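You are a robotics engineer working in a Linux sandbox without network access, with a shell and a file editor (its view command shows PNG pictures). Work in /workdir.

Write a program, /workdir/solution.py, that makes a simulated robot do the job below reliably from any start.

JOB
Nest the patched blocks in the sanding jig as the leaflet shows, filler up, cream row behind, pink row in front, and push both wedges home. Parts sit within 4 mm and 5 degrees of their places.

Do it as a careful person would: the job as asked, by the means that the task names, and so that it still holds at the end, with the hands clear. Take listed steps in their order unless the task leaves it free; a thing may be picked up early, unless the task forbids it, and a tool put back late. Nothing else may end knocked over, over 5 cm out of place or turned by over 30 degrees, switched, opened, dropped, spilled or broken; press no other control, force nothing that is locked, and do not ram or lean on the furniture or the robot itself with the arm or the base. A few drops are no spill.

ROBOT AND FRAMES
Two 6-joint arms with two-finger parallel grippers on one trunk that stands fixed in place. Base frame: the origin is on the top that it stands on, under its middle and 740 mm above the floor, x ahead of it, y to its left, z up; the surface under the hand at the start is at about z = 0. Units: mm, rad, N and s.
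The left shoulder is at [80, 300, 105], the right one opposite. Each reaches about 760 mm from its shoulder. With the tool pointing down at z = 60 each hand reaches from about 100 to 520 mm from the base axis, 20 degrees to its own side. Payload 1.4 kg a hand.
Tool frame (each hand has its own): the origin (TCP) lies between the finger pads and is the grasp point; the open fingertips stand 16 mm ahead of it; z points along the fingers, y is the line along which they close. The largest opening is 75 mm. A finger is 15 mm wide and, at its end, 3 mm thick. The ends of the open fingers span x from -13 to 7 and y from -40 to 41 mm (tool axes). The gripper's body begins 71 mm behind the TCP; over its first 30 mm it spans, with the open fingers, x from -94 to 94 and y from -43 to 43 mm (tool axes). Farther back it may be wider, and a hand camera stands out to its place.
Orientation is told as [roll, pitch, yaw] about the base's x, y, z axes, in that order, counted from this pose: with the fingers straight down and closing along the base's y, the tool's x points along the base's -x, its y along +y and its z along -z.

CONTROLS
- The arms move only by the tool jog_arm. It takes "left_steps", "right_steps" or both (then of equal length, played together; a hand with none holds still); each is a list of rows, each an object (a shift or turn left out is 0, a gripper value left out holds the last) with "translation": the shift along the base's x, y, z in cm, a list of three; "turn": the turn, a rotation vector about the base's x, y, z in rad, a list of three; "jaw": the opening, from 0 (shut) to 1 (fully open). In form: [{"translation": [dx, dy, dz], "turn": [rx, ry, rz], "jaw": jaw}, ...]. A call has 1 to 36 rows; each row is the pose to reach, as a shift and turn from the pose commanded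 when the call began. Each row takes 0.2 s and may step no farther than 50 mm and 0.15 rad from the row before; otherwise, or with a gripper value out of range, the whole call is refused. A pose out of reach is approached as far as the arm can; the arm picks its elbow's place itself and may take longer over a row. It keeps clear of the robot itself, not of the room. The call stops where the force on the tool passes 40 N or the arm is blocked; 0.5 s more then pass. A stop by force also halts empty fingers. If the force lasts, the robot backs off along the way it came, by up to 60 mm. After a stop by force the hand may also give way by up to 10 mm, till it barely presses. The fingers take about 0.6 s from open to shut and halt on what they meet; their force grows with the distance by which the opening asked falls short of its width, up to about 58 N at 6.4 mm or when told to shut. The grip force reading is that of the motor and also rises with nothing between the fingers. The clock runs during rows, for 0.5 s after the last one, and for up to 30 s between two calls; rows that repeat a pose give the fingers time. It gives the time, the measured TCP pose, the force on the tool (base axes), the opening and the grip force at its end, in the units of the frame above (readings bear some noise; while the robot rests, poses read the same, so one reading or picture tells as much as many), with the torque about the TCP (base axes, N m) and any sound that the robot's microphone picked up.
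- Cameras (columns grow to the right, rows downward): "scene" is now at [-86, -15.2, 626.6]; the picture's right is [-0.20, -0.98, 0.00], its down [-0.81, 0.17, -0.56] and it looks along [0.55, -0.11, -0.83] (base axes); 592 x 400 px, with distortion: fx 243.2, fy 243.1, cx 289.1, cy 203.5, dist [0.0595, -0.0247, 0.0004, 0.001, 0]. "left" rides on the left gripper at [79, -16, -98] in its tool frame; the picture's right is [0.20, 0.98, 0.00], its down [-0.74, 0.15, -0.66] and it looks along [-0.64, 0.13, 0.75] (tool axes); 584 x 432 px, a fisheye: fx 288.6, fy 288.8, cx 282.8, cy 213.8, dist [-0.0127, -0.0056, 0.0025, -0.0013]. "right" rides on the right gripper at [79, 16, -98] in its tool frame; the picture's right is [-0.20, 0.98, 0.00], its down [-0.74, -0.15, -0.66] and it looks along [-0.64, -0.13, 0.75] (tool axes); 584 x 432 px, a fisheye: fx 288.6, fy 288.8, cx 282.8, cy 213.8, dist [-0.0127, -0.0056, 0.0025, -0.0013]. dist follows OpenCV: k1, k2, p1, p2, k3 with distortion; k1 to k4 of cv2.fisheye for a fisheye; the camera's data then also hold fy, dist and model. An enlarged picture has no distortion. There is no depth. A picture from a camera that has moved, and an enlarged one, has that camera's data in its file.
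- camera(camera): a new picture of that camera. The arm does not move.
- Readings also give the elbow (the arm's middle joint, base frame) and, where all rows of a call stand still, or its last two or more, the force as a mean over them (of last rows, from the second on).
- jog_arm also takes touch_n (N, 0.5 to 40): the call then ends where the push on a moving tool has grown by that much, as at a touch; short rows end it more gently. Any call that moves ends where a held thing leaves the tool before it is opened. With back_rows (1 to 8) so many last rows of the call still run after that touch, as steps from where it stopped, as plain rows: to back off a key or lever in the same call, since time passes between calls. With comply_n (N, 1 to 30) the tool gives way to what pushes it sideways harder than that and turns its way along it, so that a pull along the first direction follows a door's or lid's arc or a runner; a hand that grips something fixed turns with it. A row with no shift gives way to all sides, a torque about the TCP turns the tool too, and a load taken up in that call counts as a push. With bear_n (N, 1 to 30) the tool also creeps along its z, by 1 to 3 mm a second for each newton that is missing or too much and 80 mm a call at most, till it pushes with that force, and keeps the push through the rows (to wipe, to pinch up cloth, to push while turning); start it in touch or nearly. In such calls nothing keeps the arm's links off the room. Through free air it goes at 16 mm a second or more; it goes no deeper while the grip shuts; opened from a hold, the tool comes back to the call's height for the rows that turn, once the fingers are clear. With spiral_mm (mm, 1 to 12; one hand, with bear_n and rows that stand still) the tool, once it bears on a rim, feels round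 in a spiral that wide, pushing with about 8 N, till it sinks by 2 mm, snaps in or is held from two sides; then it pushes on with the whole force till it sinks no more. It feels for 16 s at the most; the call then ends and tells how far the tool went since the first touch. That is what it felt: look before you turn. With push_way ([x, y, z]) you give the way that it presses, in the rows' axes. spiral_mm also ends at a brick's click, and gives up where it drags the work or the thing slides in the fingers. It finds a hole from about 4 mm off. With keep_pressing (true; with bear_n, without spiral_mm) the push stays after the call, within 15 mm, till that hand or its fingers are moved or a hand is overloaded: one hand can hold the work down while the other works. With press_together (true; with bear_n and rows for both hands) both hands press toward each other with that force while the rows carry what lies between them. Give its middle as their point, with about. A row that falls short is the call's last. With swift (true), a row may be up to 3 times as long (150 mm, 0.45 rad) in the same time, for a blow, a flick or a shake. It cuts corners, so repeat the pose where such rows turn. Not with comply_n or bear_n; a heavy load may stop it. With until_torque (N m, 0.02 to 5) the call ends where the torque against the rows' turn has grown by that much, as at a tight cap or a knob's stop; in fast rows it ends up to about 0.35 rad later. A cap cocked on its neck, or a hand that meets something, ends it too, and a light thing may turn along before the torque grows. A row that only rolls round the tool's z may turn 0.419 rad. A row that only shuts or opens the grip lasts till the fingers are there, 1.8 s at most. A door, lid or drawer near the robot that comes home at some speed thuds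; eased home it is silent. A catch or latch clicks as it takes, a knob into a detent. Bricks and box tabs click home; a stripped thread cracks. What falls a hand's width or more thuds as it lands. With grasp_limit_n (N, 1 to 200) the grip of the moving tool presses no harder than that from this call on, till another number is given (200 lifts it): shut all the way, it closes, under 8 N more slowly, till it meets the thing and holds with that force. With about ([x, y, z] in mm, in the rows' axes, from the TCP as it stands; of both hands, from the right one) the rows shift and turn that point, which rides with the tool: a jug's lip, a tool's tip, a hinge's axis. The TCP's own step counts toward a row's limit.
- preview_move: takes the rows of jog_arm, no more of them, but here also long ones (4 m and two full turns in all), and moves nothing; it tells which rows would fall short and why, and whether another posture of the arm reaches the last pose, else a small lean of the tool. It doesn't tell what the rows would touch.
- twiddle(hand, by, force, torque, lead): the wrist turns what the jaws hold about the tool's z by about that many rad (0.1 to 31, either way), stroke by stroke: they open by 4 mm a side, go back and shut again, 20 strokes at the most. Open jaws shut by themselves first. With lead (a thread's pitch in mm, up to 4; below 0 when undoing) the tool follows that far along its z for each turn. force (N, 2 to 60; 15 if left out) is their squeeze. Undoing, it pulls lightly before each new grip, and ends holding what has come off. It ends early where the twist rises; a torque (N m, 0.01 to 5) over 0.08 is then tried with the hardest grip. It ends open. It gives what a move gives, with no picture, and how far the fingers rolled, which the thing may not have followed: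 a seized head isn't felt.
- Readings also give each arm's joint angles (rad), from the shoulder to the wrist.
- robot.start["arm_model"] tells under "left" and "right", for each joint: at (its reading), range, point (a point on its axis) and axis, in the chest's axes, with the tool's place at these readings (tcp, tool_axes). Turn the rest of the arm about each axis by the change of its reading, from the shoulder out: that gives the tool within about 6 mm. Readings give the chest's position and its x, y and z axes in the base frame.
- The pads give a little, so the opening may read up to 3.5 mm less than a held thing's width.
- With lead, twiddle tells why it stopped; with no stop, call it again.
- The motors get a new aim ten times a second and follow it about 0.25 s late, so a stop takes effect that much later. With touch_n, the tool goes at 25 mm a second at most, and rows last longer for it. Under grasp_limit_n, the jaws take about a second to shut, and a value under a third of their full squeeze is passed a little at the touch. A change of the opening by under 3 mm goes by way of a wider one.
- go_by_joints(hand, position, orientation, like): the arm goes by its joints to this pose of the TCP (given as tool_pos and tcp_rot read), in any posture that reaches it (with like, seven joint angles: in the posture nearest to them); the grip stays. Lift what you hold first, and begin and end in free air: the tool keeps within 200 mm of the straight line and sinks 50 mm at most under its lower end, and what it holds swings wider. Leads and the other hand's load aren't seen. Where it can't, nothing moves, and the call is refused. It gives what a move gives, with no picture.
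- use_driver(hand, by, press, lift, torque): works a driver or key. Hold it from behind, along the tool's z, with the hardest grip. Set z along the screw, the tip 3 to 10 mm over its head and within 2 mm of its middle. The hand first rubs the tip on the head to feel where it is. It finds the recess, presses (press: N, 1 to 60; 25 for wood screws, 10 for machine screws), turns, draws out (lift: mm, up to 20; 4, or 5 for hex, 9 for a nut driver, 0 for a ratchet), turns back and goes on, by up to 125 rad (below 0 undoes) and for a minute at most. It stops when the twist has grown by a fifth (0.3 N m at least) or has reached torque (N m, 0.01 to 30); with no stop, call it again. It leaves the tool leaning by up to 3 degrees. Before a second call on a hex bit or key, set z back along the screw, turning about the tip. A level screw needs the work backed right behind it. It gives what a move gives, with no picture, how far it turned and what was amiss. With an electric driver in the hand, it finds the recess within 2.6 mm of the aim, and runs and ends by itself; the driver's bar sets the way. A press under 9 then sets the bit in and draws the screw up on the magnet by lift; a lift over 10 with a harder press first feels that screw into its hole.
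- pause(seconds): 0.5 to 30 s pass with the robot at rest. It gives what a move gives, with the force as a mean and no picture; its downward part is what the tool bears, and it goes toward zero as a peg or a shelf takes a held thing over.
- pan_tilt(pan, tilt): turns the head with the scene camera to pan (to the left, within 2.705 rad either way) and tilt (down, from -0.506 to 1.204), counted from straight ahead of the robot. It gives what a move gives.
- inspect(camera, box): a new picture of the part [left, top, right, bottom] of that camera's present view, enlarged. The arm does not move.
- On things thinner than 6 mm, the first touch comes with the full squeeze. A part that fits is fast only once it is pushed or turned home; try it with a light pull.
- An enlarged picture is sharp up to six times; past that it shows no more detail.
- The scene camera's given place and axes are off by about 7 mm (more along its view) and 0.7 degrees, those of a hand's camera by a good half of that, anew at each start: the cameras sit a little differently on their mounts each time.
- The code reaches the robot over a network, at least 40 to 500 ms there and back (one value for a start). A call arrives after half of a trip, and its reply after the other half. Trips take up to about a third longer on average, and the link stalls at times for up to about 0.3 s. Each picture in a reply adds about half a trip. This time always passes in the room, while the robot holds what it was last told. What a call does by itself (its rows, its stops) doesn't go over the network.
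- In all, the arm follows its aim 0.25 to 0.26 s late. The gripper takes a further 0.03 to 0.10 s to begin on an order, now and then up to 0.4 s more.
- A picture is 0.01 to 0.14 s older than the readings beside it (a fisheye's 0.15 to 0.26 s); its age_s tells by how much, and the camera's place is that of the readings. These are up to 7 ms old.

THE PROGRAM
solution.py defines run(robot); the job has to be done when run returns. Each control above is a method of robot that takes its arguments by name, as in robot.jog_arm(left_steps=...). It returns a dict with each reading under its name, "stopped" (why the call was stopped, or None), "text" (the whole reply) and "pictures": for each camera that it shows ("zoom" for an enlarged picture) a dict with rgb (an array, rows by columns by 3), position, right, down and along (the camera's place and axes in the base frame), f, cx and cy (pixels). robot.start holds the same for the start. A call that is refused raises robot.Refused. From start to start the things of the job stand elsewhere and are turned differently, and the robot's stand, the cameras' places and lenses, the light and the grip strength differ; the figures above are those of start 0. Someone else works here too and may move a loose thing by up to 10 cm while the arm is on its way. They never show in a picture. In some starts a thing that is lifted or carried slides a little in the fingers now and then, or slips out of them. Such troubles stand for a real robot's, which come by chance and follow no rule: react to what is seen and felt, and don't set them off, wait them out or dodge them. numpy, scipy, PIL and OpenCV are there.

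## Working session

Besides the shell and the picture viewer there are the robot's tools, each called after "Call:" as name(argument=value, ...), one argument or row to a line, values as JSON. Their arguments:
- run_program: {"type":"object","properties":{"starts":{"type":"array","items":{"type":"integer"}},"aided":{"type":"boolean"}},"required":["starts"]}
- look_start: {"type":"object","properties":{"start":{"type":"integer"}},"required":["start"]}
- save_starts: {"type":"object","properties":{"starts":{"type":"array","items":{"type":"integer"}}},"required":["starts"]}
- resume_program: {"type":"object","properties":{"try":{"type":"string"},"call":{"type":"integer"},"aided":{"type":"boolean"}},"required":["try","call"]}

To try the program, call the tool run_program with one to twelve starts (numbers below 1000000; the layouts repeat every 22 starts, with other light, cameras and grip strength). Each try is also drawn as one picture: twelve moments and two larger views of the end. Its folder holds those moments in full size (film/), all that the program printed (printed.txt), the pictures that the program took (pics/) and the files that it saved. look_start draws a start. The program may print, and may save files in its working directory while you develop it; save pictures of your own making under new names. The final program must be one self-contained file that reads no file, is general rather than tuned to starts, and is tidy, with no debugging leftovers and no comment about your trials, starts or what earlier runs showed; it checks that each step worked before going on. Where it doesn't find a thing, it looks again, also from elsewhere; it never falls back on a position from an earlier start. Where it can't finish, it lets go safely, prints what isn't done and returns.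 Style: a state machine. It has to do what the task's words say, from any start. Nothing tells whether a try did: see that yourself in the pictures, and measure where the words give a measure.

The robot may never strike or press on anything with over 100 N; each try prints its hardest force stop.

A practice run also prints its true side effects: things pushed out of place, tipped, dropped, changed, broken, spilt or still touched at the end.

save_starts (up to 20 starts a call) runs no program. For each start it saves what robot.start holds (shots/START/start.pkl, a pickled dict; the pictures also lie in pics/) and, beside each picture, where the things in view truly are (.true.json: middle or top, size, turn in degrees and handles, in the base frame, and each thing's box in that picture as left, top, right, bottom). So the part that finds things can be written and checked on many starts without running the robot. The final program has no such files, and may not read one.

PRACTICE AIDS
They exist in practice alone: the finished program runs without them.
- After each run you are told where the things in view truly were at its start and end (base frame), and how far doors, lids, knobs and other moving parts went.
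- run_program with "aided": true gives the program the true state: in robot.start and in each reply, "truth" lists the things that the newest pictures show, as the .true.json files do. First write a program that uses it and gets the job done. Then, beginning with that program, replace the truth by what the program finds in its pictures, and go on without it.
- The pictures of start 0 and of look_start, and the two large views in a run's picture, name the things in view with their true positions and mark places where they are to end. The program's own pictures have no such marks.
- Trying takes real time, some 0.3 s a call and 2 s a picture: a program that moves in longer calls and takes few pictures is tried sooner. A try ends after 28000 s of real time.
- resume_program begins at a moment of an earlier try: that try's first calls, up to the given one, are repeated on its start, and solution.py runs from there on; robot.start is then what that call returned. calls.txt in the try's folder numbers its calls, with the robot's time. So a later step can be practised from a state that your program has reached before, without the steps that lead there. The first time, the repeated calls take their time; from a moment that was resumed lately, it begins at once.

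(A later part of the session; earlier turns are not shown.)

```bash
cd /workdir && sed -n 1,300p src/g_plan.py
```

```text
from f_scene import *


# ---------------------------------------------------------------- planning

LEANS = np.arange(-50, 51, 5) * DEG
RADII = (None, 400, 300, 210, 170)  # at which a hand may swing round its arm's base; None is its own
EASINGS = np.array(sorted(lattice(np.arange(0, 200, 10), np.arange(7) * -0.07), key=lambda way: way @ [1, -400]))
CARRY = 44.0            # height of a carried part's underside
OVER_JIG = 57.0         # the same above the jig
HOVER = 1.2             # a part is let go this far above the board, so that it slides freely till then


def lowest_at(tool, z):
    """The tool, raised or lowered so that the lowest point of its fingers is at that height."""
    return raised(tool, z - apply(tool, FINGERS[1].corners)[:, 2].min())


class Grip:
    """A way to hold a part: the tool's pose in the part's frame, and how awkward that is."""

    def __init__(self, shape, station, bite, flip, lean):
        x, y, self.width, off_centre = station
        pads = shift(x, y) @ turn(z=flip) @ turn(y=lean) @ DOWN
        self.pose, self.bite = lowest_at(pads @ shift(1.5, 0, 4 - TIP), shape.height - bite), bite
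        self.cost = off_centre + (lean / (25 * DEG)) ** 2


# Stations are x and y on the part, its width there, and a cost for being off its middle.
STATIONS = {BLOCK: [(0, 0, 35.8, 0)], BAR: [(x, 0, 20, abs(x) / 30) for x in (0, -35, 35, -70, 70)],
            WEDGE: [(42, 0, 38, 0), (8, 8.2, 21.7, 1)]}
BITES = {BLOCK: (8.5, 16), BAR: (12, 13), WEDGE: (10, 14)}      # how far down the fingers hold: in the jig, elsewhere


@cache
def grips_on(shape, deep=False, aside=0.0):
    return [Grip(shape, (x + aside, *rest), BITES[shape][deep], flip, lean)
            for x, *rest in STATIONS[shape] for flip in (0, np.pi) for lean in LEANS]


def overshot(slide):
    """The slide, lengthened by what the joints' friction and play swallow."""
    length = np.linalg.norm(slide)
    return slide * (1 + min(1.0, 1.5 / length)) if length else slide


def parked_tool(side):
    return from_polar(side, [2.4 * side, 335, 125, 0, 0, -0.15])


def parked_body(side):
    return hand_of(parked_tool(side), WIDEST) + links_of(side, joints_for(side, parked_tool(side)))


def within_reach(arm, place):
    """The polar place, drawn toward the middle of the arm's reach and leant outward as far as it needs."""
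    drawn = place + EASINGS @ [[0, np.sign(380 - place[1]), 0, 0, 0, 0], [0, 0, 0, 0, np.sin(place[3]), np.cos(place[3])]]
    return drawn[np.argmax(arm.room(from_polar(arm.side, drawn)) > 0.05)]


def above(arm, tool, height):
    return from_polar(arm.side, within_reach(arm, polar(arm.side, raised(tool, height))))


def drawn_in(arm, tool):
    """The tool, shifted toward the arm's base by the few mm that it may be out of reach."""
    tools = from_polar(arm.side, polar(arm.side, tool) - np.outer(np.arange(10), [0, 1, 0, 0, 0, 0]))
    return tools[np.argmax(arm.room(tools) > 0.015)]


def polar_line(side, a, b):
    count = int(np.abs((b - a) * [max(a[1], b[1]), 1, 1, 200, 200, 200]).max() / 18) + 1
    return list(from_polar(side, np.linspace(a, b, count + 1)[1:]))


def mishaps(poses, tools, height):
    """How many of the poses lie near each of the tool poses, above or below it by up to that height."""
    count = np.zeros(np.shape(tools)[:-2])
    for pose in poses:
        offsets = (tools - pose)[..., :3, 3] / [20, 20, height]
        cosine = ((tools * pose)[..., :3, :3].sum((-1, -2)) - 1) / 2
        count += (np.linalg.norm(offsets, axis=-1) < 1) & (cosine > np.cos(12 * DEG))
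    return count


def is_clear(arm, tools, opening, obstacles, margin, held=None):
    """Whether the arm reaches all the poses and keeps off the obstacles and off the robot itself."""
    tools = np.asarray(tools)
    if arm.room(tools).min() < min(0.025, 0.025 + margin / 100) or margin > 0 and mishaps(arm.barred, tools, 20).any():
        return False
    hand = hand_of(np.eye(4), opening)
    fingers = np.vstack([thing.skin() for thing in hand[:2] + [held] * bool(held)])
    body = np.vstack([thing.skin() for thing in hand[2:]])
    for points, gap in ((fingers, margin), (body, margin + 4)):
        if clearance(swept(tools, points), obstacles, gap) < gap:
            return False
    links, gap = [links_of(arm.side, q) for q in arm.joints(tools)], margin + 8
    if clearance(np.vstack([link.skin() for own in links for link in own[1:]]), obstacles + STAND, gap) < gap:
        return False
    whole = np.vstack([fingers, body])
    return all(clearance(apply(tool, whole), STAND, 30) >= margin + 5 and
               clearance(apply(tool, whole), own[:2], 30) >= margin + 13
               for tool, own in zip(arm.on_stand(tools), links))


def route(arm, start, goal, opening, obstacles, held=None, radii=RADII, margin=5):
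    """Legs that lead up, round the arm's base and down to the goal; a held part stays level if it can."""
    @cache
    def leg(p, q):
        return polar_line(arm.side, np.array(p), np.array(q))

    @cache
    def is_free(p, q, gap):
        return is_clear(arm, leg(p, q), opening, obstacles, gap, held)

    a, b = tuple(polar(arm.side, start)), tuple(polar(arm.side, goal))
    for height in max(a[2], b[2], 0 if held else 90) + np.array([0, 18, 45, 100, 180]):
        up, over = (tuple(within_reach(arm, np.r_[end[:2], height, end[3:]])) for end in (a, b))
        if not all(is_free(*span) for span in ((over, over, margin), (up, up, margin), (a, up, -4), (over, b, 0))):
            continue
        turnings = (up[3:], over[3:]), (over[3:], over[3:]), (up[3:], up[3:]), ((a[3], 0, 0), (b[3], 0, 0))
        for (early, late), radius in product(turnings, radii):
            marks = [up, (a[0], radius or up[1], height, *early), (b[0], radius or over[1], height, *late), over]
            spans = list(zip(marks, marks[1:]))
            if all(arm.room(leg(*span)).min() > 0.025 for span in spans) and all(
                    is_free(*span, margin) for span in spans):
                return [leg(p, q) for p, q in [(a, up), *spans, (over, b)] if p != q] or [[goal]]
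    return None


def grip_costs(arm, poses, grips, lift):
    """How awkward each grip is on a part at each of the poses; infinite where the arm can't."""
    tools = np.asarray(poses)[..., None, :, :] @ np.array([grip.pose for grip in grips])
    room = np.minimum(arm.room(tools), arm.room(raised(tools, lift)))
    from_mast = np.linalg.norm((tools @ [-30, 0, -100, 1])[..., :2] - STAND[0].pose[:2, 3], axis=-1)
    costs = 0.06 / np.maximum(room, 0.06) + [grip.cost / 2 for grip in grips] + np.clip((170 - from_mast) / 12, 0, 4)
    costs += 3 * mishaps(arm.shunned, tools, 150) + 9 * mishaps(arm.barred, tools, 60)
    return np.where((room > 0.06) & (costs < 9), costs, np.inf)


class Transfer:
    """One part taken by one arm to a goal: a place in the jig, or a spot on the table."""

    def __init__(self, arm, part, grip, goal, place=None):
        self.arm, self.part, self.grip, self.goal, self.place = arm, part, grip, goal, place
        self.opening = grip.width + 16
        self.release = grip.width + (6 if place and place.push else 13)

    def way_in(self):
        """The tool's poses from where it looks at the part down to where it grips."""
        tool = self.part.pose @ self.grip.pose
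        return [above(self.arm, tool, CARRY), raised(tool, self.grip.bite + 6), tool]

    def way_down(self):
        """The tool's poses from where it looks at the goal down to where it lets go."""
        tool = self.goal @ (inverse(self.arm.held.pose) if self.arm.held else self.grip.pose)
        if not self.place:
            tool = max(tool, lowest_at(tool, 3), key=lambda pose: pose[2, 3])
        return [raised(tool, OVER_JIG - BOARD if self.place else CARRY), tool]


class Stroke:
    """Shut fingers that come down on or beside a part and slide it: to a place in the jig, or along the table."""

    def __init__(self, arm, part, tools, place=None):
        self.arm, self.part, self.place = arm, part, place
        self.relative = [inverse(part.pose) @ tool for tool in tools]

    def tools(self):
        return [self.part.pose @ pose for pose in self.relative]


STROKE_GAP = 5.0
STROKE_LENGTHS = np.arange(10, 101, 5)
STROKE_WAYS = np.array([apply(turn(z=angle), [1, 0, 0]) for angle in np.arange(24) * 15 * DEG])
STROKE_AXES = np.array([turn(z=swing) @ turn(y=-lean) @ turn(z=twist) @ DOWN for swing, lean, twist in lattice(
    np.r_[0, 25, -25] * DEG, np.r_[0, 10, -10, 20, -20, 30, -30, 40:76:5] * DEG, [np.pi / 2, -np.pi / 2, 0])
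    if not swing or lean >= 40 * DEG])
BLADE = np.vstack([finger.rim[finger.rim[:, 2] > -12] for finger in FINGERS.values()])


class Contact:
    """Where a finger meets a part to slide it, in the part's frame: at a side with its normal, or on top."""

    def __init__(self, point, normal=None):
        self.point, self.on_top = point, normal is None
        self.normal = np.zeros(3) if self.on_top else normal
        self.press = 6.0 if self.on_top else 3.0    # how much lower the soft arm is aimed

    def starts(self, pose, bearing):
        """Tool poses, the most upright first, with the shut fingers just short of the contact."""
        point, outward, starts = apply(pose, self.point), pose[:3, :3] @ self.normal, []
        for axes in turn(z=bearing) @ STROKE_AXES:
            for depth in (2,) if self.on_top else (16, 9) if axes[2, 2] < -np.cos(66 * DEG) else ():
                tool = raised(axes, point[2] - depth - apply(axes, BLADE)[:, 2].min())
                low = apply(tool, BLADE)
                low = low[low[:, 2] < (low[:, 2].min() + 1 if self.on_top else point[2])]
                front = np.average(low, 0, np.exp((low.mean(0) - low) @ outward / 1.5))
                starts.append(shift(*(point - front + STROKE_GAP * outward)[:2]) @ tool)
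        return np.array(starts)


def side_contacts(shape, way):
    """Behind the part's middle, so that it won't turn, on a side that the finger won't slip along."""
    for aside in (0, 5, -5):
        ray = shape.inside.mean(0) + aside * np.cross(way, [0, 0, 1]) - np.outer(np.arange(0, 200, 0.5), way)
        point = ray[np.argmax(shape.gap(ray) > 0)]
        normal = (shape.gap(point + 3 * np.eye(3)) - shape.gap(point - 3 * np.eye(3))) / 6
        if normal @ way < -0.82:
            yield Contact(np.r_[point[:2], shape.height], normal * [1, 1, 0])


def top_contacts(shape, way):
    """Near the part's middle line, and so far back on the top that the part won't tip."""
    spots = shape.inside[(shape.gap(shape.inside) < -5) & (np.abs(shape.inside[:, 0]) < 45)]
    aside = np.abs(np.cross(spots - shape.inside.mean(0), way)[:, 2])
    fit = (aside < 14) & (shape.gap(spots + 18 * way) < 0) & (shape.gap(spots * [1, 1, 1.95]) < 0)
    spots = spots[fit][np.argsort(aside[fit])]
    if len(spots):
        for spot in (spots[0], spots[np.argmax(spots @ way)]):
            yield Contact(np.r_[spot[:2], shape.height])


class Planner:
    """Chooses which arm takes which part, and how."""

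    def __init__(self, scene):
        self.scene, self.arms = scene, scene.rig.arms

    def next_move(self, places):
        """The move that comes next on the way to filling the first of the places that are left."""
        scene, place = self.scene, places[0]
        for part in scene.parts:
            if scene.is_lined_up(part, place) and (move := self.push(part, place)):
                return move
        astray = [part for part in scene.spare() if not scene.is_loose(part)
                  and not any(scene.is_lined_up(part, later) for later in places[1:])]
        for part in sorted(astray, key=lambda part: apart(scene.on_jig(part), place.pose)[0]):
            if move := part.kind == place.kind and self.direct(part, place) or self.staged(part):
                return move
        if len(places) > len(PLACES) - 3 and (move := self.gathering(places)):
            return move
        parts = [part for part in scene.parts if part.kind == place.kind and scene.is_loose(part)]
        parts = self.ranked(parts, [later for later in places if later.kind == place.kind])
        for plan, part in product((self.direct, self.staged), parts):
            if move := plan(part, place):
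                return move
        parts.sort(key=lambda part: self.hardship(part, part.pose))
        return next(filter(None, map(self.easing, parts)), None)

    def obstacles(self, arm, but=None):
        return self.scene.obstacles(but) + parked_body(-arm.side)

    def goals(self, place):
        goal = self.scene.jig.pose @ place.release
        return [goal, goal @ turn(z=np.pi)] if place.kind == "bar" else [goal]

    def can_come(self, arm, tool, opening):
        return route(arm, parked_tool(arm.side), tool, opening, self.obstacles(arm))

    def can_pick(self, move):
        """Whether the fingers get down beside the part; narrows their opening as far as that needs."""
        hover, near, tool = move.way_in()
        for play, margin in ((16, 2), (10, 1.5), (5, 0.3)):
            move.opening = move.grip.width + play
            if is_clear(move.arm, line(hover, near, 15) + line(near, tool, 8), move.opening,
                        self.obstacles(move.arm, move.part), margin):
                return True
        return False

    def can_put(self, move, margin=0.3):
        """Whether the fingers get down at the goal; they push a part that is a little off back into its place."""
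        homes = {self.scene.occupant(place): self.scene.jig.pose @ place.pose for place in PLACES}
        obstacles = [thing.at(homes.get(thing, thing.pose)) for thing in self.obstacles(move.arm, move.part)]
        return is_clear(move.arm, line(*move.way_down(), 15), move.release, obstacles, margin)

    def can_carry(self, move):
        held = move.part.at(inverse(move.grip.pose))
        return self.can_come(move.arm, move.way_in()[0], move.opening) and route(
            move.arm, move.way_in()[0], move.way_down()[0], move.grip.width, self.obstacles(move.arm, move.part), held)

    def direct_ways(self, part, place):
        """The transfers of the part straight to the place that the arms reach, with their costs, best first."""
        grips, ways = grips_on(part.shape, aside=place.aside), []
        for arm in self.arms:
            for goal in self.goals(place):
                costs = grip_costs(arm, part.pose, grips, 16) + grip_costs(arm, goal, grips, OVER_JIG - BOARD)
                ways += [(cost, Transfer(arm, part, grip, goal, place)) for cost, grip in zip(costs, grips) if cost < 9]
        return sorted(ways, key=lambda way: way[0])

    def ranked(self, parts, places):
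        """The parts in the order that suits the first place, given that the others need parts too."""
        if len(parts) < 2:
            return parts
        costs = np.array([[min([cost for cost, _ in self.direct_ways(part, place)], default=4) for place in places]
                          for part in parts]).clip(0, 4)

        def total(k):
            rest = np.delete(costs, k, 0)[:, 1:]
            return costs[k, 0] + rest[linear_sum_assignment(rest)].sum()
```

```bash
cd /workdir && sed -n 300,530p src/g_plan.py
```

```text
            return costs[k, 0] + rest[linear_sum_assignment(rest)].sum()

        return [parts[k] for k in sorted(range(len(parts)), key=total)]

    def direct(self, part, place):
        fit = (move for _, move in self.direct_ways(part, place) if self.can_pick(move) and self.can_put(move))
        return next((move for move, _ in zip(fit, range(3)) if self.can_carry(move)), None)

    def free_spots(self, part, keep_free=()):
        """Poses on the table where the part would lie well clear of everything."""
        spots = lattice(np.arange(-420, 61, 35), np.arange(-490, 491, 35), np.arange(12) * 30 * DEG)
        poses = np.array([self.scene.jig.pose @ planar(*spot) for spot in spots])
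        points = swept(poses, part.shape.foot)
        free = apply(inverse(self.scene.jig.pose), points)[:, 0] > -480
        for thing in self.scene.things(but=part) + STAND + list(keep_free):
            near = np.flatnonzero(np.linalg.norm(points - thing.pose[:3, 3], axis=1) < thing.shape.radius + 40)
            free[near] &= thing.gap(points[near]) > (45 if thing in STAND else 30)
        return poses[free.reshape(len(poses), -1).all(1)]

    def staged(self, part, place=None, keep_free=()):
        """A transfer to a handy spot on the table; with a place, to one from which it goes there directly."""
        spots = self.free_spots(part, keep_free)
        costs = np.linalg.norm(spots[:, :3, 3] - part.pose[:3, 3], axis=1) / 400 + self.hardship(part, spots) / 25
        if place:
            costs = costs + self.onward_costs(part, spots, place)
        grips = grips_on(part.shape, self.scene.is_loose(part))
        ways = []
        for arm in self.arms:
            picks = grip_costs(arm, part.pose, grips, 22)
            usable = [k for k in np.argsort(picks) if picks[k] < 9]
            usable = (k for k in usable if self.can_pick(Transfer(arm, part, grips[k], None)))
            for k, _ in zip(usable, range(6)):
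                totals = costs + picks[k] + grip_costs(arm, spots, grips[k:k + 1], CARRY)[:, 0]
                ways += [(totals[n], Transfer(arm, part, grips[k], spots[n])) for n in np.argsort(totals)[:12]]
        for cost, move in sorted(ways, key=lambda way: way[0])[:30]:
            if cost < np.inf and self.can_put(move) and (not place or self.leads_on(move, place)) and self.can_carry(move):
                return move
        return None

    def onward_costs(self, part, spots, place):
        grips, costs = grips_on(part.shape, aside=place.aside), np.full(len(spots), np.inf)
        for arm in self.arms:
            for goal in self.goals(place):
                puts = grip_costs(arm, goal, grips, OVER_JIG - BOARD)
                usable = (k for k in np.argsort(puts)
                          if puts[k] < 9 and self.can_put(Transfer(arm, part, grips[k], goal, place)))
                for k, _ in zip(usable, range(4)):
                    costs = np.minimum(costs, puts[k] + 2 * grip_costs(arm, spots, grips[k:k + 1], CARRY)[:, 0])
        return costs

    def leads_on(self, move, place):
        """Whether the part could go straight to the place after the transfer."""
        pose, move.part.pose = move.part.pose, move.goal
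        onward = self.direct(move.part, place)
        move.part.pose = pose
        return onward

    def unloading(self, move):
        """The transfer, turned toward a spot on the table that suits the way the part is held now."""
        arm = move.arm
        spots = self.free_spots(move.part, keep_free=[move.part.at(move.goal)])
        tools = spots @ inverse(arm.held.pose)
        costs = np.linalg.norm(spots[:, :3, 3] - arm.tool[:3, 3], axis=1) + 100 * np.abs(
            arm.joints(tools)[:, 5] - arm.joints(arm.tool)[5])
        costs[~(np.minimum(arm.room(tools), arm.room(raised(tools, CARRY))) > 0.08)] = np.inf
        for k in np.argsort(costs)[:20]:
            new = Transfer(arm, move.part, move.grip, spots[k])
            if self.can_put(new) and route(arm, arm.tool, new.way_down()[0], arm.opening, self.obstacles(arm), arm.held):
                return new
        return None

    # ------------------------------------------------------------ parts that the fingers don't get round

    def nearest_arm(self, part):
        return min(self.arms, key=lambda arm: np.linalg.norm(part.pose[:3, 3] - arm_base(arm.side)))

    def distance(self, part):
        return np.linalg.norm(part.pose[:3, 3] - arm_base(self.nearest_arm(part).side))

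    def gaps(self, part, poses, points, limit):
        """For the part at each of the poses, how far these points of it are from all else, up to the limit."""
        points = swept(poses.reshape(-1, 4, 4), np.array(points, float))
        gaps = np.full(len(points), float(limit))
        for thing in self.scene.things(but=part) + STAND:
            near = np.linalg.norm(points - thing.pose[:3, 3], axis=1) < thing.shape.radius + limit
            if near.any():
                gaps[near] = np.minimum(gaps[near], thing.gap(points[near]))
        return gaps.reshape(*poses.shape[:-2], -1).min(-1)

    def hardship(self, part, poses):
        """About how many mm the part lacks, at each of the poses, to lie where fingers easily get round it."""
        offsets = poses[..., None, :3, 3] - [arm_base(arm.side) for arm in self.arms]
        radius = np.linalg.norm(offsets, axis=-1)
        lengthwise = np.abs((offsets * poses[..., None, :3, 0]).sum(-1)) / radius
        reach = np.maximum(radius - 460 - 150 * lengthwise, 200 - radius).clip(0) + 0.2 * np.abs(radius - 340)
        x, y, width, _ = STATIONS[part.shape][0]
        beside = self.gaps(part, poses, [(x, y + side * (width / 2 + 6), 20) for side in (1, -1)], 12)
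        return reach.min(-1) + 4 * (12 - beside) + 0.5 * (110 - self.gaps(part, poses, [(x, y, 150)], 110))

    def lane(self, part):
        """The part at poses along the straight way into the nearest arm's easy reach."""
        offset, radius = part.pose[:3, 3] - arm_base(self.nearest_arm(part).side), self.distance(part)
        easy = np.clip(radius + np.clip(340 - radius, -70, 70), 230, 520)
        end = shift(*offset * (easy / radius - 1)) @ part.pose
        return [part.at(pose) for pose in [part.pose] + line(part.pose, end, 25)]

    def gathering(self, places):
        """A move that fetches a far part while the jig is still low enough to reach over."""
        far = [part for part in self.scene.parts if self.scene.is_loose(part) and self.distance(part) > 570]
        lanes = {part: self.lane(part) for part in far}
        for part in sorted(far, key=self.distance):
            place = next((place for place in places[::-1] if place.kind == part.kind), None)
            keep_free = [thing for other in far if other is not part for thing in lanes[other]]
            if move := self.staged(part, place, keep_free) or self.staged(part, None, keep_free) or self.easing(part):
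                return move
        return None

    def easing(self, part):
        """A move that makes a part easier to pick up: another one is taken out of its way, or it is slid."""
        lane = self.lane(part)
        points = np.vstack([thing.skin() for thing in lane])
        blockers = [other for other in self.scene.parts
                    if other is not part and self.scene.is_loose(other) and other.least_gap(points, 22) < 22]
        blockers.sort(key=lambda other: self.hardship(other, other.pose))
        for other in blockers:
            if move := self.staged(other, keep_free=lane):
                return move
        return next(filter(None, map(self.stroke, [part] + blockers)), None)

    def stroke(self, part):
        """The stroke that leaves a loose part handiest; one at its side is preferred to one on its top."""
        poses = part.pose @ np.array([[shift(*length * way) for length in STROKE_LENGTHS] for way in STROKE_WAYS])
        gains = self.hardship(part, part.pose) - self.hardship(part, poses) - 0.05 * STROKE_LENGTHS
        gaps = self.gaps(part, poses, part.shape.foot, 10)
        gains[np.maximum.accumulate(gaps < self.gaps(part, part.pose, part.shape.foot, 10) - 1, axis=1)] = 0
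        options = [(gain.max() / (1 + contact.on_top), contact, way, STROKE_LENGTHS[gain.argmax()])
                   for gain, way in zip(gains, STROKE_WAYS) if gain.max() > 5
                   for contact in [*side_contacts(part.shape, way), *top_contacts(part.shape, way)]]
        strokes = (self.stroke_for(part, *option[1:]) for option in sorted(options, key=lambda option: -option[0]))
        return next(filter(None, strokes), None)

    def stroke_for(self, part, contact, way, length):
        arm = self.nearest_arm(part)
        starts = contact.starts(part.pose, polar(arm.side, part.pose @ DOWN)[0])
        ends = shift(*(length + STROKE_GAP) * (part.pose[:3, :3] @ way)) @ starts
        usable = (np.minimum(arm.room(starts), arm.room(ends)) > 0.026) & (mishaps(arm.shunned, starts, 150) == 0)
        obstacles = self.obstacles(arm, part)
        pairs = (pair for pair in zip(starts[usable], ends[usable]) if is_clear(arm, pair, 0, obstacles, 2))
        for (start, end), _ in zip(pairs, range(5)):
            hover = above(arm, start, 35)
            down = line(hover, raised(start, 20), 10) + line(raised(start, 20), start, 10)
            if is_clear(arm, down + line(start, end, 15), 0, obstacles, 2) and (
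                    contact.on_top or is_clear(arm, down, 0, [part], 0)) and self.can_come(arm, hover, 0):
                stroke = Stroke(arm, part, [hover, raised(start, -contact.press), raised(end, -contact.press)])
                stroke.expected = part.pose @ shift(*length * way); stroke.top = contact.on_top  #dev
                return stroke
        return None

    def viewpoints(self):
        """Arms and tool poses from which a hand's camera sees spots worth a look, with those spots, best first."""
        scene, found = self.scene, []
        for arm in self.arms:
            for bearing, radius, twist in lattice(np.arange(-1.2, 2.3, 0.35), [250, 400], [-1.4, -0.7, 0, 0.7, 1.4]):
                tool = from_polar(arm.side, [bearing * arm.side, radius, 120, twist, 0, 0])
                rays = apply(inverse(tool @ arm.mount), scene.cells)
                seen = (np.abs(rays[:, 0]) < 0.7 * rays[:, 2]) & (np.abs(rays[:, 1] / rays[:, 2] + 0.05) < 0.3)
                seen &= np.linalg.norm(rays, axis=1) < 380
                if scene.unseen[seen].sum() > 0.4:
                    found.append((arm, tool, seen))
        return sorted(found, key=lambda view: -scene.unseen[view[2]].sum())

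    # ------------------------------------------------------------ the last millimetres

    def entry(self, move):
        """The poses through which a held part goes from above the jig to its goal."""
        goal, place = move.goal, move.place
        if place.kind == "bar":
            end = -np.sign(goal[:3, 0] @ move.arm.tool[:3, 0])      # the end that the camera sees goes in first
            aside = np.zeros(3) if place.push else (self.scene.jig.pose @ place.pose - goal)[:3, 3]
            marks = ((-4.5, OVER_JIG - 3, 2), (-4.5, 30, 2), (4, 30, 2), (3, BOARD + 6, 0), (0, BOARD + HOVER, 0))
            poses = [shift(*aside) @ goal @ shift(x * end, 0, z - BOARD) @ turn(y=tilt * DEG * end) for x, z, tilt in marks]
            return poses + [shift(*overshot(-aside)) @ poses[-1]]
        if place.kind == "wedge":
            return [raised(goal, OVER_JIG - BOARD), raised(goal, HOVER)]
        movable = [part for part in self.scene.parts if apart(part.pose, goal)[0] < 60 + part.shape.radius]
        outline = apply(goal, BLOCK.rim[BLOCK.rim[:, 2] == FOOT] + [0, 0, 8])
        offsets = lattice(np.arange(-8, 8.1, 0.5), np.arange(-8, 8.1, 0.5), [0]) @ goal[:3, :3].T
        points = outline + offsets[:, None]
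        from_parts = np.min([part.gap(points).min(1) for part in movable] + [np.full(len(offsets), 9)], axis=0)
        from_jig, far = self.scene.jig.gap(points).min(1), np.linalg.norm(offsets, axis=1)
        upper = offsets[np.argmax(np.minimum(from_parts, 3.5) - 0.15 * far)]
        lower = offsets[np.argmax(np.minimum(np.minimum(from_jig, 2.5), from_parts + 1.8) - 0.15 * far)]
        trace("entry", upper @ self.scene.jig.pose[:3, :3], lower @ self.scene.jig.pose[:3, :3], np.max(np.minimum(from_parts, 3.5)))  #dev
        past, home = upper + overshot(lower - upper), lower + overshot(-lower) + self.scene.jig.pose[:3, 0]
        marks = ((upper, OVER_JIG - 3), (upper, FENCE + 2), (past, FENCE + 2),
                 (lower, BOARD + 10), (home, BOARD + 10), (home, BOARD + HOVER))
        return [shift(*offset[:2], z - BOARD) @ goal for offset, z in marks]

    def push(self, part, place):
        """The stroke that pushes a lined-up part to its place."""
        way = np.r_[place.push, 0.0]
        home = place.pose[:3, 3] + {BAR: (-10, 0, 0), WEDGE: (-2, -50, 0)}[part.shape]
        return self.shove(part, home, way, -(self.scene.miss(part, place.pose)[:3] @ way), place)

    def unjamming(self, bar):
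        """The stroke that pushes a bar's end off the rail before which it is caught, if it is."""
        out, other = sorted(apply(self.scene.on_jig(bar), [(-171, 0, 0), (171, 0, 0)]), key=lambda end: end[0])
        way = np.array([0, np.sign(other[1]), 0])
        return other[0] - out[0] > 8 and self.shove(bar, out + 12 * way - [2, 0, 0], way, 14)

    def shove(self, part, home, way, length, place=None):
        """The stroke that takes a point on the part's side that far along a way to its home (jig's frame)."""
        ways, across = [], turn(z=np.arctan2(way[1], way[0]) + np.pi / 2)
        for flip, lean, side_lean in lattice([0, np.pi], LEANS[2:-2], [0, -15 * DEG, 15 * DEG]):
            tips = shift(*home) @ across @ turn(z=flip) @ turn(y=lean) @ turn(x=side_lean)
            tool = lowest_at(tips @ DOWN @ shift(1.5, 0, 6 - TIP), BOARD + 7)
            before, end = (self.scene.jig.pose @ shift(*way * mm) @ tool for mm in (-length - 11, -5))
            tools = [raised(before, 34), before, end]
            for arm in self.arms:
                room = arm.room(tools).min()
                if room > 0.06:
                    ways.append((0.06 / room + (lean ** 2 + 4 * side_lean ** 2) / (25 * DEG) ** 2, arm, tools))
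        for _, arm, tools in sorted(ways, key=lambda way: way[0]):
            if is_clear(arm, line(*tools[:2], 10), 0, self.obstacles(arm), 1) and is_clear(
                    arm, line(*tools[1:], 10), 0, self.obstacles(arm, part), 1) and self.can_come(arm, tools[0], 0):
                return Stroke(arm, part, tools, place)
        return None
```

```bash
cd /workdir && cat src/h_job.py
```

```text
from g_plan import *


# ---------------------------------------------------------------- the job, as a state machine

SQUEEZE, TOUCH, PUSH = 40.0, 12.0, 22.0     # N
OVERSHOOT = {BAR: 28.0, WEDGE: 17.0}        # how far the soft arm is aimed beyond a push's end
HIGHEST = {BLOCK: 11, BAR: 5, WEDGE: 9}     # how far above the board a part may at most be let go
PATIENCE, MOST_STEPS = 10, 90               # troubles without progress; steps in all


class Job:
    """Each state does one step, checks it, and returns the next state."""

    def __init__(self, robot):
        self.rig = Rig(robot)
        self.scene = Scene(self.rig)
        self.planner = Planner(self.scene)
        self.move = None
        self.trained = False
        self.pushed, self.pushes = set(), []    # places pushed home since the rows last changed; all pushes
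        self.troubles = self.steps = self.most_filled = self.tries = self.searches = 0

    def run(self):
        state = self.calibrate
        while state:
            trace("STATE", state.__name__)  #dev
            try:
                state = state()
            except Trouble as trouble:
                print(f"{state.__name__}: {trouble}")
                trace("TROUBLE", trouble)  #dev
                self.troubles += 1
                if self.move:
                    self.move.arm.shunned.append(self.move.arm.tool)
                state = self.recover if self.troubles <= PATIENCE + 2 else self.let_go

    # ------------------------------------------------------------ moves that the states share

    def travel(self, arm, goal, opening=None):
        obstacles = self.scene.obstacles() + self.rig.other(arm).body()
        span = arm.opening if opening is None else opening
        radii = RADII if self.scene.jig else (210,)
        for margin, stops in product((9, 4, 0), [[]] if arm.held else [[], [parked_tool(arm.side)]]):
            ways = [route(arm, a, b, span, obstacles, arm.held, radii, margin)
                    for a, b in zip([arm.tool] + stops, stops + [goal])]
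            if all(ways):
                arm.local_error = np.zeros(6)
                arm.go(sum(ways, []), opening, pace=0.7 if arm.held else 1.0)
                return
        raise Trouble(f"the {arm.name} arm has no free way")

    def park(self, *arms):
        for arm in arms:
            if apart(arm.tool, parked_tool(arm.side))[0] > 60:
                self.travel(arm, parked_tool(arm.side), min(arm.opening, 50))

    def come_over(self, arm, part, hover, opening):
        """Brings the hand to where hover() says, and makes sure by sight that the part is under it."""
        self.park(self.rig.other(arm))
        self.travel(arm, hover(), opening)
        for _ in range(3):
            if not self.scene.track([self.scene.look(arm, sure=False, moved=part)], part):
                self.scene.forget(part)
                raise Trouble(f"the {NAMES[part.kind]} is not where it was")
            distance, angle = apart(arm.tool, hover())
            if distance < 6 and angle < 4 * DEG:
                return
            arm.go([[hover()]], pace=0.5)
        raise Trouble(f"the hand doesn't get over the {NAMES[part.kind]}")

    def holds(self, arm):
        return abs(arm.opening - self.move.grip.width + 1) < 4.5

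    def check_hold(self, arm):
        if not self.holds(arm):
            raise Trouble(f"the {NAMES[self.move.part.kind]} is not between the fingers")

    # ------------------------------------------------------------ getting to know the bench

    def calibrate(self):
        for arm in self.rig.arms:
            if not arm.find_mount():
                raise Trouble(f"the {arm.name} hand's camera doesn't show the fingers")
        return self.survey

    def survey(self):
        self.move = None
        self.park(*self.rig.arms)
        if not self.scene.survey():
            self.rig.call("pan_tilt", pan=(0.0, 0.6, -0.6)[self.troubles % 3], tilt=0.95)
            raise Trouble("the jig is not in sight")
        self.searches = 0
        return self.search if self.trained else self.train

    def train(self):
        """Each hand looks at the bench from a few sides, which shows how its arm's readings err."""
        self.trained = True
        for arm in self.rig.arms:
            self.park(self.rig.other(arm))
            bearing, radius = polar(arm.side, self.scene.jig.pose @ shift(-90))[:2]
            for swing, nearer, twist in ((0, 210, 0), (-0.3, 110, 1.0), (0.3, 110, -1.0)):
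                tool = from_polar(arm.side, [bearing + swing, np.clip(radius - nearer, 240, 420), 115, twist, 0, 0])
                if self.planner.can_come(arm, tool, WIDEST):
                    self.travel(arm, tool, WIDEST)
                    self.scene.look(arm, sure=False)
        return self.search

    def search(self):
        """Looks with a hand's camera for parts that the head's camera didn't find."""
        if len(self.scene.parts) < len(PLACES) and self.searches < 10:
            for arm, tool, seen in self.planner.viewpoints()[:25]:
                if self.planner.can_come(arm, tool, WIDEST):
                    self.searches += 1
                    self.scene.unseen[seen] = 0
                    self.park(self.rig.other(arm))
                    self.travel(arm, tool, WIDEST)
                    self.scene.look_for_parts(arm)
                    return self.search
        return self.choose

    # ------------------------------------------------------------ choosing the next step

    def places_left(self):
        return [place for place in PLACES if not self.scene.occupant(place) or place.push and place not in self.pushed]

    def is_spent(self):
        return self.troubles >= PATIENCE or self.steps > MOST_STEPS

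    def choose(self):
        places = self.places_left()
        if len(PLACES) - len(places) > self.most_filled:
            self.most_filled, self.troubles = len(PLACES) - len(places), 0
        self.steps += 1
        if not places or self.is_spent():
            return self.review
        if self.scene.changed:
            return self.survey
        self.move, self.tries = None, 0
        return self.begin(self.planner.next_move(places), f"no part in sight can be brought to be the {places[0].name}")

    def begin(self, move, otherwise):
        if not move:
            raise Trouble(otherwise)
        self.move = move
        if isinstance(move, Stroke):
            state = self.push if move.place else self.slide
        else:
            state = self.carry if move.arm.held else self.approach
        trace("PLAN", move.place and move.place.name, state.__name__, move.arm.name, move.part.kind, xyw(self.scene.on_jig(move.part)), *([polar(move.arm.side, t) for t in move.tools()[1:]] + [xyw(inverse(self.scene.jig.pose) @ getattr(move, "expected", move.part.pose))] if isinstance(move, Stroke) else [xyw(inverse(self.scene.jig.pose) @ move.goal), move.opening, polar(move.arm.side, move.part.pose @ move.grip.pose), polar(move.arm.side, move.goal @ move.grip.pose)]))  #dev
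        return state

    # ------------------------------------------------------------ moving a part

    def approach(self):
        move = self.move
        self.come_over(move.arm, move.part, lambda: move.way_in()[0], max(move.opening, 50))
        return self.grasp

    def grasp(self):
        move, arm = self.move, self.move.arm
        hover, near, tool = move.way_in()
        arm.go([[near]], move.opening, pace=0.5)
        arm.go([[tool]], pace=0.3, touch_n=TOUCH)
        if arm.tool[2, 3] > tool[2, 3] + 1.8:
            arm.go([[raised(tool, tool[2, 3] - arm.tool[2, 3])]], pace=0.3, touch_n=TOUCH)
        if arm.tool[2, 3] > tool[2, 3] + 3.5:
            raise Trouble(f"the fingers don't get down beside the {NAMES[move.part.kind]}")
        arm.set_jaw(0, grasp_limit_n=SQUEEZE)
        self.check_hold(arm)
        self.scene.parts.remove(move.part)
        arm.held, arm.gripped = move.part.at(inverse(arm.tool) @ move.part.pose), inverse(move.grip.pose)
        if move.place and apart(move.part.pose, move.goal)[0] < 12 and not move.place.push:
            return self.adjust
        arm.go([[near], [hover]], pace=0.4)
        self.check_hold(arm)
        arm.snap(self.scene.things())
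        return self.carry

    def carry(self):
        move, arm = self.move, self.move.arm
        self.travel(arm, move.way_down()[0])
        self.check_hold(arm)
        return self.seat if move.place else self.set_down

    def set_down(self):
        move, arm = self.move, self.move.arm
        self.scene.look(arm, sure=False)
        tool = move.way_down()[1]
        arm.go([[raised(tool, 10)]], pace=0.5)
        arm.move([[raised(tool, -1)]], pace=0.3, touch_n=TOUCH)
        self.check_hold(arm)
        if arm.tool[2, 3] > tool[2, 3] + 6:
            raise Trouble(f"something lies under the {NAMES[move.part.kind]}")
        return self.release

    def seat(self):
        """Lowers the held part into the jig, past one edge at a time, till it hangs just over the board."""
        move, arm = self.move, self.move.arm
        self.tries += 1
        if self.tries > 5:
            raise Trouble(f"the {move.place.name} doesn't go in")
        self.scene.look(arm)
        if not self.planner.can_put(move, margin=-3.5):
            raise Trouble(f"the {NAMES[move.part.kind]} has slid too far in the fingers")
        poses = self.planner.entry(move)
        tools = [pose @ inverse(arm.held.pose) for pose in poses]
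        distance, angle = apart(arm.tool, tools[0])
        arm.go([[tools[0]]], pace=0.4)
        if distance > 16 or angle > 4 * DEG:
            return self.seat
        arm.move([[tool] for tool in tools[1:]], pace=0.3, touch_n=TOUCH)
        self.check_hold(arm)
        return self.adjust

    def adjust(self):
        """Looks whether the held part is down in its place, and slides it by what it is off."""
        move, arm = self.move, self.move.arm
        foot, highest = move.part.shape.foot, HIGHEST[move.part.shape]
        for slides in range(4):
            self.scene.look(arm)
            misses = apply(arm.load.pose, foot) - apply(move.goal, foot)
            off, up = np.linalg.norm(misses[:, :2], axis=1).max(), misses[:, 2].max()
            trace("SEAT", self.tries, slides, step_between(inverse(self.scene.jig.pose) @ move.goal, self.scene.on_jig(arm.load)) * U)  #dev
            if off < 2.3 + slides and up < (highest if slides else 4.5):
                return self.release
            if off > 12 or up > 1.5 * highest or slides == 3:
                break
            tool = shift(*arm.lead(2)[:2]) @ move.way_down()[1]
            arm.move([[raised(arm.tool, 3)], [raised(tool, max(up, HOVER) + 3)]], pace=0.3, touch_n=TOUCH)
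            arm.move([[raised(tool, HOVER)]], pace=0.3, touch_n=TOUCH)
            self.check_hold(arm)
        arm.go([[raised(arm.tool, OVER_JIG - arm.load.pose[2, 3])]], pace=0.3)
        self.check_hold(arm)
        return self.seat

    def release(self):
        move, arm = self.move, self.move.arm
        move.part.pose = levelled(arm.load.pose, self.scene.floor_at(arm.load.pose))
        high = arm.load.pose[2, 3] > BOARD + 4
        self.scene.put_down(move.part)
        arm.held = None
        if move.place and move.place.kind != "wedge":
            self.pushed.clear()
        arm.relax(move.release)
        arm.go([[raised(arm.tool, move.grip.bite + 8)], [above(arm, arm.tool, 38)]], pace=0.5)
        return self.press if high and move.part.shape is BLOCK else self.verify

    def press(self):
        """Presses down a block that was let go high, in case it hangs between its neighbours."""
        move, arm = self.move, self.move.arm
        tool = raised(move.part.pose @ move.grip.pose, move.grip.bite)
        arm.set_jaw(0)
        arm.move([[raised(tool, 14)], [raised(tool, -5)]], pace=0.3, touch_n=TOUCH)
        trace("PRESSED", step_between(tool, arm.tool) * U)  #dev
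        arm.go([[raised(tool, 12)], [above(arm, tool, 30)]], pace=0.4)
        arm.set_jaw(move.release)
        return self.verify

    def verify(self):
        move, arm = self.move, self.move.arm
        if not self.scene.track([self.scene.look(arm, sure=False, moved=move.part)], move.part):
            raise Trouble(f"the {NAMES[move.part.kind]} doesn't lie where it was put")
        return self.choose

    def slide(self):
        """Slides a part with shut fingers; the survey then tells where it has got to."""
        move, arm = self.move, self.move.arm
        self.come_over(arm, move.part, lambda: move.tools()[0], 0)
        start, end = (drawn_in(arm, tool) for tool in move.tools()[1:])
        self.scene.forget(move.part)
        arm.move([[raised(start, 20)], [start]], pace=0.3, touch_n=TOUCH)
        arm.move([line(start, end, 20)], pace=0.2, touch_n=TOUCH)
        arm.go([[raised(arm.tool, 20)], [above(arm, arm.tool, 45)]], pace=0.4)
        return self.survey

    def push(self):
        move, arm, place = self.move, self.move.arm, self.move.place
        hover, before, end = move.tools()
        self.come_over(arm, move.part, lambda: hover, 0)
        way = self.scene.jig.pose[:3, :2] @ place.push
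        beyond = OVERSHOOT[move.part.shape] + min(16, 8 * self.pushes.count(place))
        self.pushes.append(place)
        arm.go([[hover], [before]], pace=0.3, touch_n=TOUCH)
        arm.move([line(before, shift(*beyond * way) @ end, 10)], pace=0.3, touch_n=PUSH)
        trace("PUSHED", (arm.tool[:3, 3] - end[:3, 3]) @ way, step_between(end, arm.tool) * U)  #dev
        short = max(0, (end[:3, 3] - arm.tool[:3, 3]) @ way)
        back = shift(*-(short + 4) * way) @ end
        arm.go([[back], [raised(back, 25)], [above(arm, back, 45)]], pace=0.4)
        move.part.pose = shift(*-short * way) @ self.scene.jig.pose @ place.pose
        self.scene.confirm([self.scene.look(arm, sure=False, moved=move.part)], move.part)
        if self.scene.occupant(place):
            self.pushed.add(place)
            return self.inspect if place is FRONT_BAR else self.choose
        if place is FRONT_BAR:
            return self.unjam
        raise Trouble(f"the {place.name} is not home")

    def unjam(self):
        bar = self.move.part
        self.troubles += 1
        self.inspect()
        return self.begin(bar in self.scene.parts and self.planner.unjamming(bar), "the front bar is not home")

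    def inspect(self):
        """Checks closely with the head's camera how the parts sit in the jig."""
        self.move = None
        self.park(*self.rig.arms)
        self.scene.inspect()
        trace("INSPECT", [tuple(np.round((self.scene.miss(q, p.pose) * U)[[0, 1, 5]], 1).tolist()) for p in PLACES for q in self.scene.parts if q.kind == p.kind and np.linalg.norm(self.scene.miss(q, p.pose)[:3]) < 20])  #dev
        return self.choose

    # ------------------------------------------------------------ mending and ending

    def recover(self):
        """Sets down what is held, lifts the hands clear, and starts over from a fresh look."""
        for arm in self.rig.arms:
            if arm.held and not self.holds(arm):
                arm.held = None
            if not arm.held and 3 < arm.opening < WIDEST - 20 and self.move and arm is self.move.arm:
                arm.relax(arm.opening + 6)
            if arm.tool[2, 3] < 85:
                arm.move([[raised(arm.tool, 15)], [above(arm, arm.tool, 40)]], pace=0.4)
            if arm.held:
                return self.begin(self.planner.unloading(self.move), "there is no spot to set the part down")
        return self.survey if all(arm.mount is not None for arm in self.rig.arms) else self.calibrate

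    def review(self):
        self.inspect()
        scene = self.scene
        self.pushed -= {place for place in WEDGES if not scene.is_home(place)}
        if self.places_left() and not self.is_spent():
            self.troubles += 1
            return self.search
        return self.report

    def let_go(self):
        """Lowers what is still held till it rests, opens the fingers and lifts the hands."""
        for arm in self.rig.arms:
            with suppress(Trouble):
                if arm.held:
                    arm.move([[raised(arm.tool, -arm.load.pose[2, 3])]], pace=0.3, touch_n=TOUCH)
                    arm.held = None
                    arm.relax(arm.opening + 10)
                arm.move([[above(arm, arm.tool, max(0, 100 - arm.tool[2, 3]))]], pace=0.4)
        return self.report

    def report(self):
        left = [place.name for place in PLACES if not self.scene.is_home(place)]
        print("not done: " + ", ".join(left) if left else "done: all parts sit in their places")


def run(robot):
    Job(robot).run()
```

```bash
cd /workdir && cat dv.py t_state.py t_plan.py t_show.py tr.py sub.py; ls st runs
```

```text
"""dev helpers"""
import sys,os,json,glob,pickle,time
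os.environ['OMP_NUM_THREADS']=os.environ['OPENBLAS_NUM_THREADS']='1'
sys.path.insert(0,os.environ.get('SRC','/workdir/src'))
from PIL import Image
import builtins,devhead
for _n in('trace','U','xyw'):setattr(builtins,_n,getattr(devhead,_n))
devhead._ECHO.append(print)
import importlib
globals().update({k:v for k,v in vars(importlib.import_module(sorted(os.path.basename(f)[:-3] for f in glob.glob('/workdir/src/[a-y]_*.py'))[-1])).items() if k[0]!='_'})
np.set_printoptions(precision=2,suppress=True,linewidth=200)
U=np.array([1,1,1,57.3,57.3,57.3])
def pic(f):
    d=json.load(open(f[:-4]+'.json'));d['rgb']=np.array(Image.open(f).convert('RGB'));return d
def draw(v,T,others=(),k=1,gamma=0.8):
    im=(255*(v.rgb/255.)**gamma).astype('u1');im[v.masked>0]=im[v.masked>0]//4*3+np.array([0,0,50],'u1')
    im=cv2.resize(im,None,fx=k,fy=k,interpolation=cv2.INTER_CUBIC)
    if T:
        for u in v.project(v.edges(T,others)[0]):
            x,y=np.rint((u+.5)*k-.5).astype(int);im[y,x]=(0,255,0)
    return im
def mont(ims,cols,out='v/a.png',scale=1):
    h=max(i.shape[0] for i in ims);w=max(i.shape[1] for i in ims);R=np.zeros((h*((len(ims)-1)//cols+1),w*cols,3),'u1')
    for k,i in enumerate(ims):R[k//cols*h:k//cols*h+i.shape[0],k%cols*w:k%cols*w+i.shape[1]]=i
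    if scale!=1:R=cv2.resize(R,None,fx=scale,fy=scale,interpolation=cv2.INTER_AREA)
    Image.fromarray(R).save(out)
def read_tool(r,h):
    T=shift(*r[h+'_tool_pos']);T[:3,:3]=Rotation.from_euler('xyz',r[h+'_tcp_rot']).as_matrix();return T@DOWN
def robot_things(r):
    T=[]
    for h,s in SIDES.items():
        t=read_tool(r,h);T+=hand_of(t,r[h+'_opening'])+links_of(s,joints_for(s,t))
    return T
def xyw(p): return np.array([p[0,3],p[1,3],yaw_of(p)/DEG])
class End(BaseException): pass
def load_log(run):
    L=pickle.load(open(run+'/log.pkl','rb'));fs=sorted(glob.glob(run+'/pics/*.png'),key=lambda f:int(os.path.basename(f).split('_')[0]))
    k=3
    for i,l in enumerate(L):
        for c,p in l[2]['pictures'].items():
            if i==0: p['file']=f'{run}/pics/000_{c}.png'
            else: p['file']=fs[k] if k<len(fs) else None;k+=1
    return L
def with_rgb(r):
    r=dict(r);r['pictures']={c:dict(p,rgb=np.array(Image.open(p['file']).convert('RGB'))) for c,p in r['pictures'].items() if p['file'] and os.path.exists(p['file'])};return r
class Replay:
    class Refused(Exception): pass
    def __init__(s,run,stop=10**9):
        s.L=load_log(run);s.k=0;s.start=with_rgb(s.L[0][2]);s.stop=stop;devhead._LOG[:]=[0]
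    def __getattr__(s,name):
        def call(**k):
            if s.k+1>=len(s.L) or s.k+1>s.stop: raise End()
            if s.L[s.k+1][0]!=name: print('DIVERGED at',s.k+1,name,s.L[s.k+1][0]);raise End()
            s.k+=1;devhead._LOG.append(0);r=s.L[s.k][2]
            if 'refused' in r: raise s.Refused(r['refused'])
            return with_rgb(r)
        return call
def truth_of(L):
    d={}
    for l in L:
        for t in l[2].get('truth') or []: d[tuple(t['centre'])]=t
    return [t for t in d.values() if t['name']!='leaflet']
def kind_of(t): return [k for k in SHAPES if k in t['name']][0]
def why(arm,tools,opening,obstacles,held=None):
    tools=np.asarray(tools);out=['room %.2f'%arm.room(tools).min()]
    if arm.room(tools).min()<=-1: return out
    hand=hand_of(np.eye(4),opening)+([held] if held else [])
    for h in hand:
        for o in obstacles:
            c=clearance(swept(tools,h.skin()),[o],14)
            if c<14: out.append(f'{h.kind}-{o.kind} {c:.1f}')
    for k in (1,2,3):
        P=np.vstack([links_of(arm.side,q)[k].skin() for q in arm.joints(tools)])
        for o in obstacles:
            c=clearance(P,[o],18)
            if c<18: out.append(f'link{k}-{o.kind} {c:.1f}')
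    W=np.vstack([h.skin() for h in hand])
    out.append('self %.1f'%min(clearance(apply(t,W),links_of(arm.side,q)[:2],20) for t,q in zip(tools,arm.joints(tools))))
    return out
class R0:
    start=pickle.load(open('/workdir/shots/0/start.pkl','rb'))
    class Refused(Exception):pass
def layout(n):
    L=pickle.load(open(f'/workdir/lay/{n}.pkl','rb'));job=Job(R0);sc=job.scene
    sc.jig=Thing('jig',JIG,L['jig']);sc.leaflet=Thing('leaflet',LEAFLET,L['leaflet']);sc.parts=[Thing(k,SHAPES[k],p) for k,p in L['parts']];return job
"""t_state.py RUN call : replays up to the call (SRC= for old sources) and pickles the state"""
from dv import *
devhead._ECHO.clear()
def dump(job,name):
    sc=job.scene;th=lambda t:t and (t.kind,t.pose.copy())
    d=dict(jig=sc.jig.pose,leaflet=sc.leaflet and sc.leaflet.pose,parts=[th(p) for p in sc.parts],camera_error=sc.camera_error,
      arms=[{k:(th(v) if k=='held' else v) for k,v in vars(a).items() if k!='rig'} for a in job.rig.arms],
      move=job.move and dict(arm=job.move.arm.name,part=th(job.move.part),place=job.move.place and job.move.place.name,goal=getattr(job.move,'goal',None),grip=getattr(job.move,'grip',None) and vars(job.move.grip)))
    pickle.dump(d,open(f'st/{name}.pkl','wb'))
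def restore(name):
    d=pickle.load(open(f'st/{name}.pkl','rb'));job=Job(R0);sc=job.scene;mk=lambda t:t and Thing(t[0],SHAPES[t[0]],t[1])
    sc.jig=Thing('jig',JIG,d['jig']);sc.leaflet=Thing('leaflet',LEAFLET,d['leaflet']);sc.parts=[mk(p) for p in d['parts']];sc.camera_error=d['camera_error']
    for a,s in zip(job.rig.arms,d['arms']): vars(a).update(s);a.held=mk(s['held'])
    m=d['move']
    if m and m['grip']:
        g=Grip.__new__(Grip);vars(g).update(m['grip']);job.move=Transfer(job.rig.arms[m['arm']=='right'],mk(m['part']),g,m['goal'],next((p for p in PLACES if p.name==m['place']),None))
    return job
if __name__=='__main__':
    os.makedirs('st',exist_ok=True)
    calls=[int(k) for k in sys.argv[2].split(',')];job=Job(Replay('runs/'+sys.argv[1],max(calls)))
    old=Rig.call
    def call(self,control,**k):
        n=len(devhead._LOG)-1
        if n in calls: dump(job,f'{sys.argv[1]}_{n}')
        return old(self,control,**k)
    Rig.call=call
    import io,contextlib
    try:
        with contextlib.redirect_stdout(io.StringIO()): job.run()
    except End: pass
    print(glob.glob(f'st/{sys.argv[1]}*'))
"""dry planning on stored layouts"""
from dv import *
for n in sys.argv[1:]:
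    job=layout(n);sc=job.scene;devhead._ECHO.clear()
    out=[];t0=time.time();cur={a:parked_tool(a.side) for a in job.rig.arms};worst=0
    for it in range(60):
        t1=time.time();job.place=(job.places_left()+[None])[0]
        try: s=job.choose()
        except Trouble as e:
            p=[p for p in sc.spare() if p.kind==job.place.kind];out.append('!!%s%s'%(job.place.kind,[xyw(sc.on_jig(q)).round().tolist() for q in p]))
            if not p: break
            p[0].pose=sc.jig.pose@job.place.pose;continue
        worst=max(worst,time.time()-t1)
        if s==job.review:break
        m=job.move;a=m.arm
        if s==job.push:
            out.append('push'+a.name[0]);m.part.pose=sc.jig.pose@job.place.pose;job.pushed.add(job.place);continue
        if s==job.slide:
            T=m.tools();d=T[2][:3,3]-T[1][:3,3];R=lambda p:np.linalg.norm(p[:3,3]-arm_base(a.side))
            out.append('%s%s(%d>%d,len%d,lean%d,z%d)'%('TOP' if m.top else 'SIDE',m.part.kind[0],R(m.part.pose),R(m.expected),np.linalg.norm(d),np.degrees(np.arccos(-T[1][2,2])),apply(T[1],FINGERS[1].corners)[:,2].min()));m.part.pose=m.expected;continue
        ok=route(a,cur[a],m.way_in()[0],max(50,m.opening),job.planner.obstacles(a))
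        cur={b:parked_tool(b.side) for b in job.rig.arms};cur[a]=above(a,m.goal@m.grip.pose,38)
        out.append(('' if m.place else 'S')+m.part.kind[0]+a.name[0].upper()+str(int(round(np.degrees(polar(a.side,m.goal@m.grip.pose)[5]))))+('' if ok else '!!route')+('' if m.opening>m.grip.width+12 else '~%d'%(m.opening-m.grip.width)))
        m.part.pose=m.goal if not m.place or m.place.push else sc.jig.pose@m.place.pose
    print(n,round(time.time()-t0),round(worst),' '.join(out),flush=True)
"""t_show.py run call,call,... [scale] -> v/a.png"""
from dv import *
L=load_log('runs/'+sys.argv[1]);ims=[]
for k in sys.argv[2].split(','):
    for c,p in L[int(k)][2]['pictures'].items():
        im=(255*(np.array(Image.open(p['file']).convert('RGB'))/255.)**0.8).astype('u1');cv2.putText(im,k,(5,20),0,0.6,(255,255,0),2);ims.append(im)
mont(ims,int(sys.argv[3]) if len(sys.argv)>3 else 2)
"""tr.py RUN a b [regex] [width]: trace lines of calls a..b"""
import sys,re
a,b=int(sys.argv[2]),int(sys.argv[3]);pat=sys.argv[4] if len(sys.argv)>4 else '.';w=int(sys.argv[5]) if len(sys.argv)>5 else 150;n=0
for l in open(f'/workdir/runs/{sys.argv[1]}/trace.txt'):
    m=re.match(r'\[(\d+)\]',l)
    if m and a<=int(m[1])<=b and re.search(pat,l):
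        print(re.sub(r' +',' ',l.rstrip())[:w]);n+=1
        if n>=60: print('...');break
def sub(f,a,b):
    t=open('/workdir/src/'+f).read();assert t.count(a)==1,(f,a,t.count(a));open('/workdir/src/'+f,'w').write(t.replace(a,b))
runs:
002_start0
003_start15
004_start0
005_start0
006_start0
007_start0
007_start1
007_start6
008_start0
008_start10
008_start11
008_start2
008_start3
008_start4
008_start5
008_start7
008_start8
008_start9
009_start15
009_start16
009_start19
010_start19
010_start7
011_start0
011_start2
012_start0
012_start2
013_start0
013_start10
013_start15
013_start2
013_start4
013_start5
013_start7
014_start15
015_start0
015_start10
015_start15
015_start19
015_start2
015_start5
015_start7
016_start1
016_start11
016_start12
016_start13
016_start15
016_start16
016_start3
016_start4
016_start5
016_start6
016_start8
016_start9
017_start11
017_start12
017_start14
017_start15
017_start16
017_start17
017_start18
017_start19
017_start5
017_start6
017_start8
017_start9

st:
016_start11_509.pkl
016_start16_30.pkl
016_start16_330.pkl
016_start16_444.pkl
016_start16_499.pkl
016_start16_577.pkl
016_start16_662.pkl
016_start16_736.pkl
016_start16_75.pkl
016_start5_374.pkl
016_start9_114.pkl
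016_start9_333.pkl
017_start16_293.pkl
017_start16_378.pkl
017_start16_500.pkl
017_start9_182.pkl
mastdata.pkl
strokes.pkl
```

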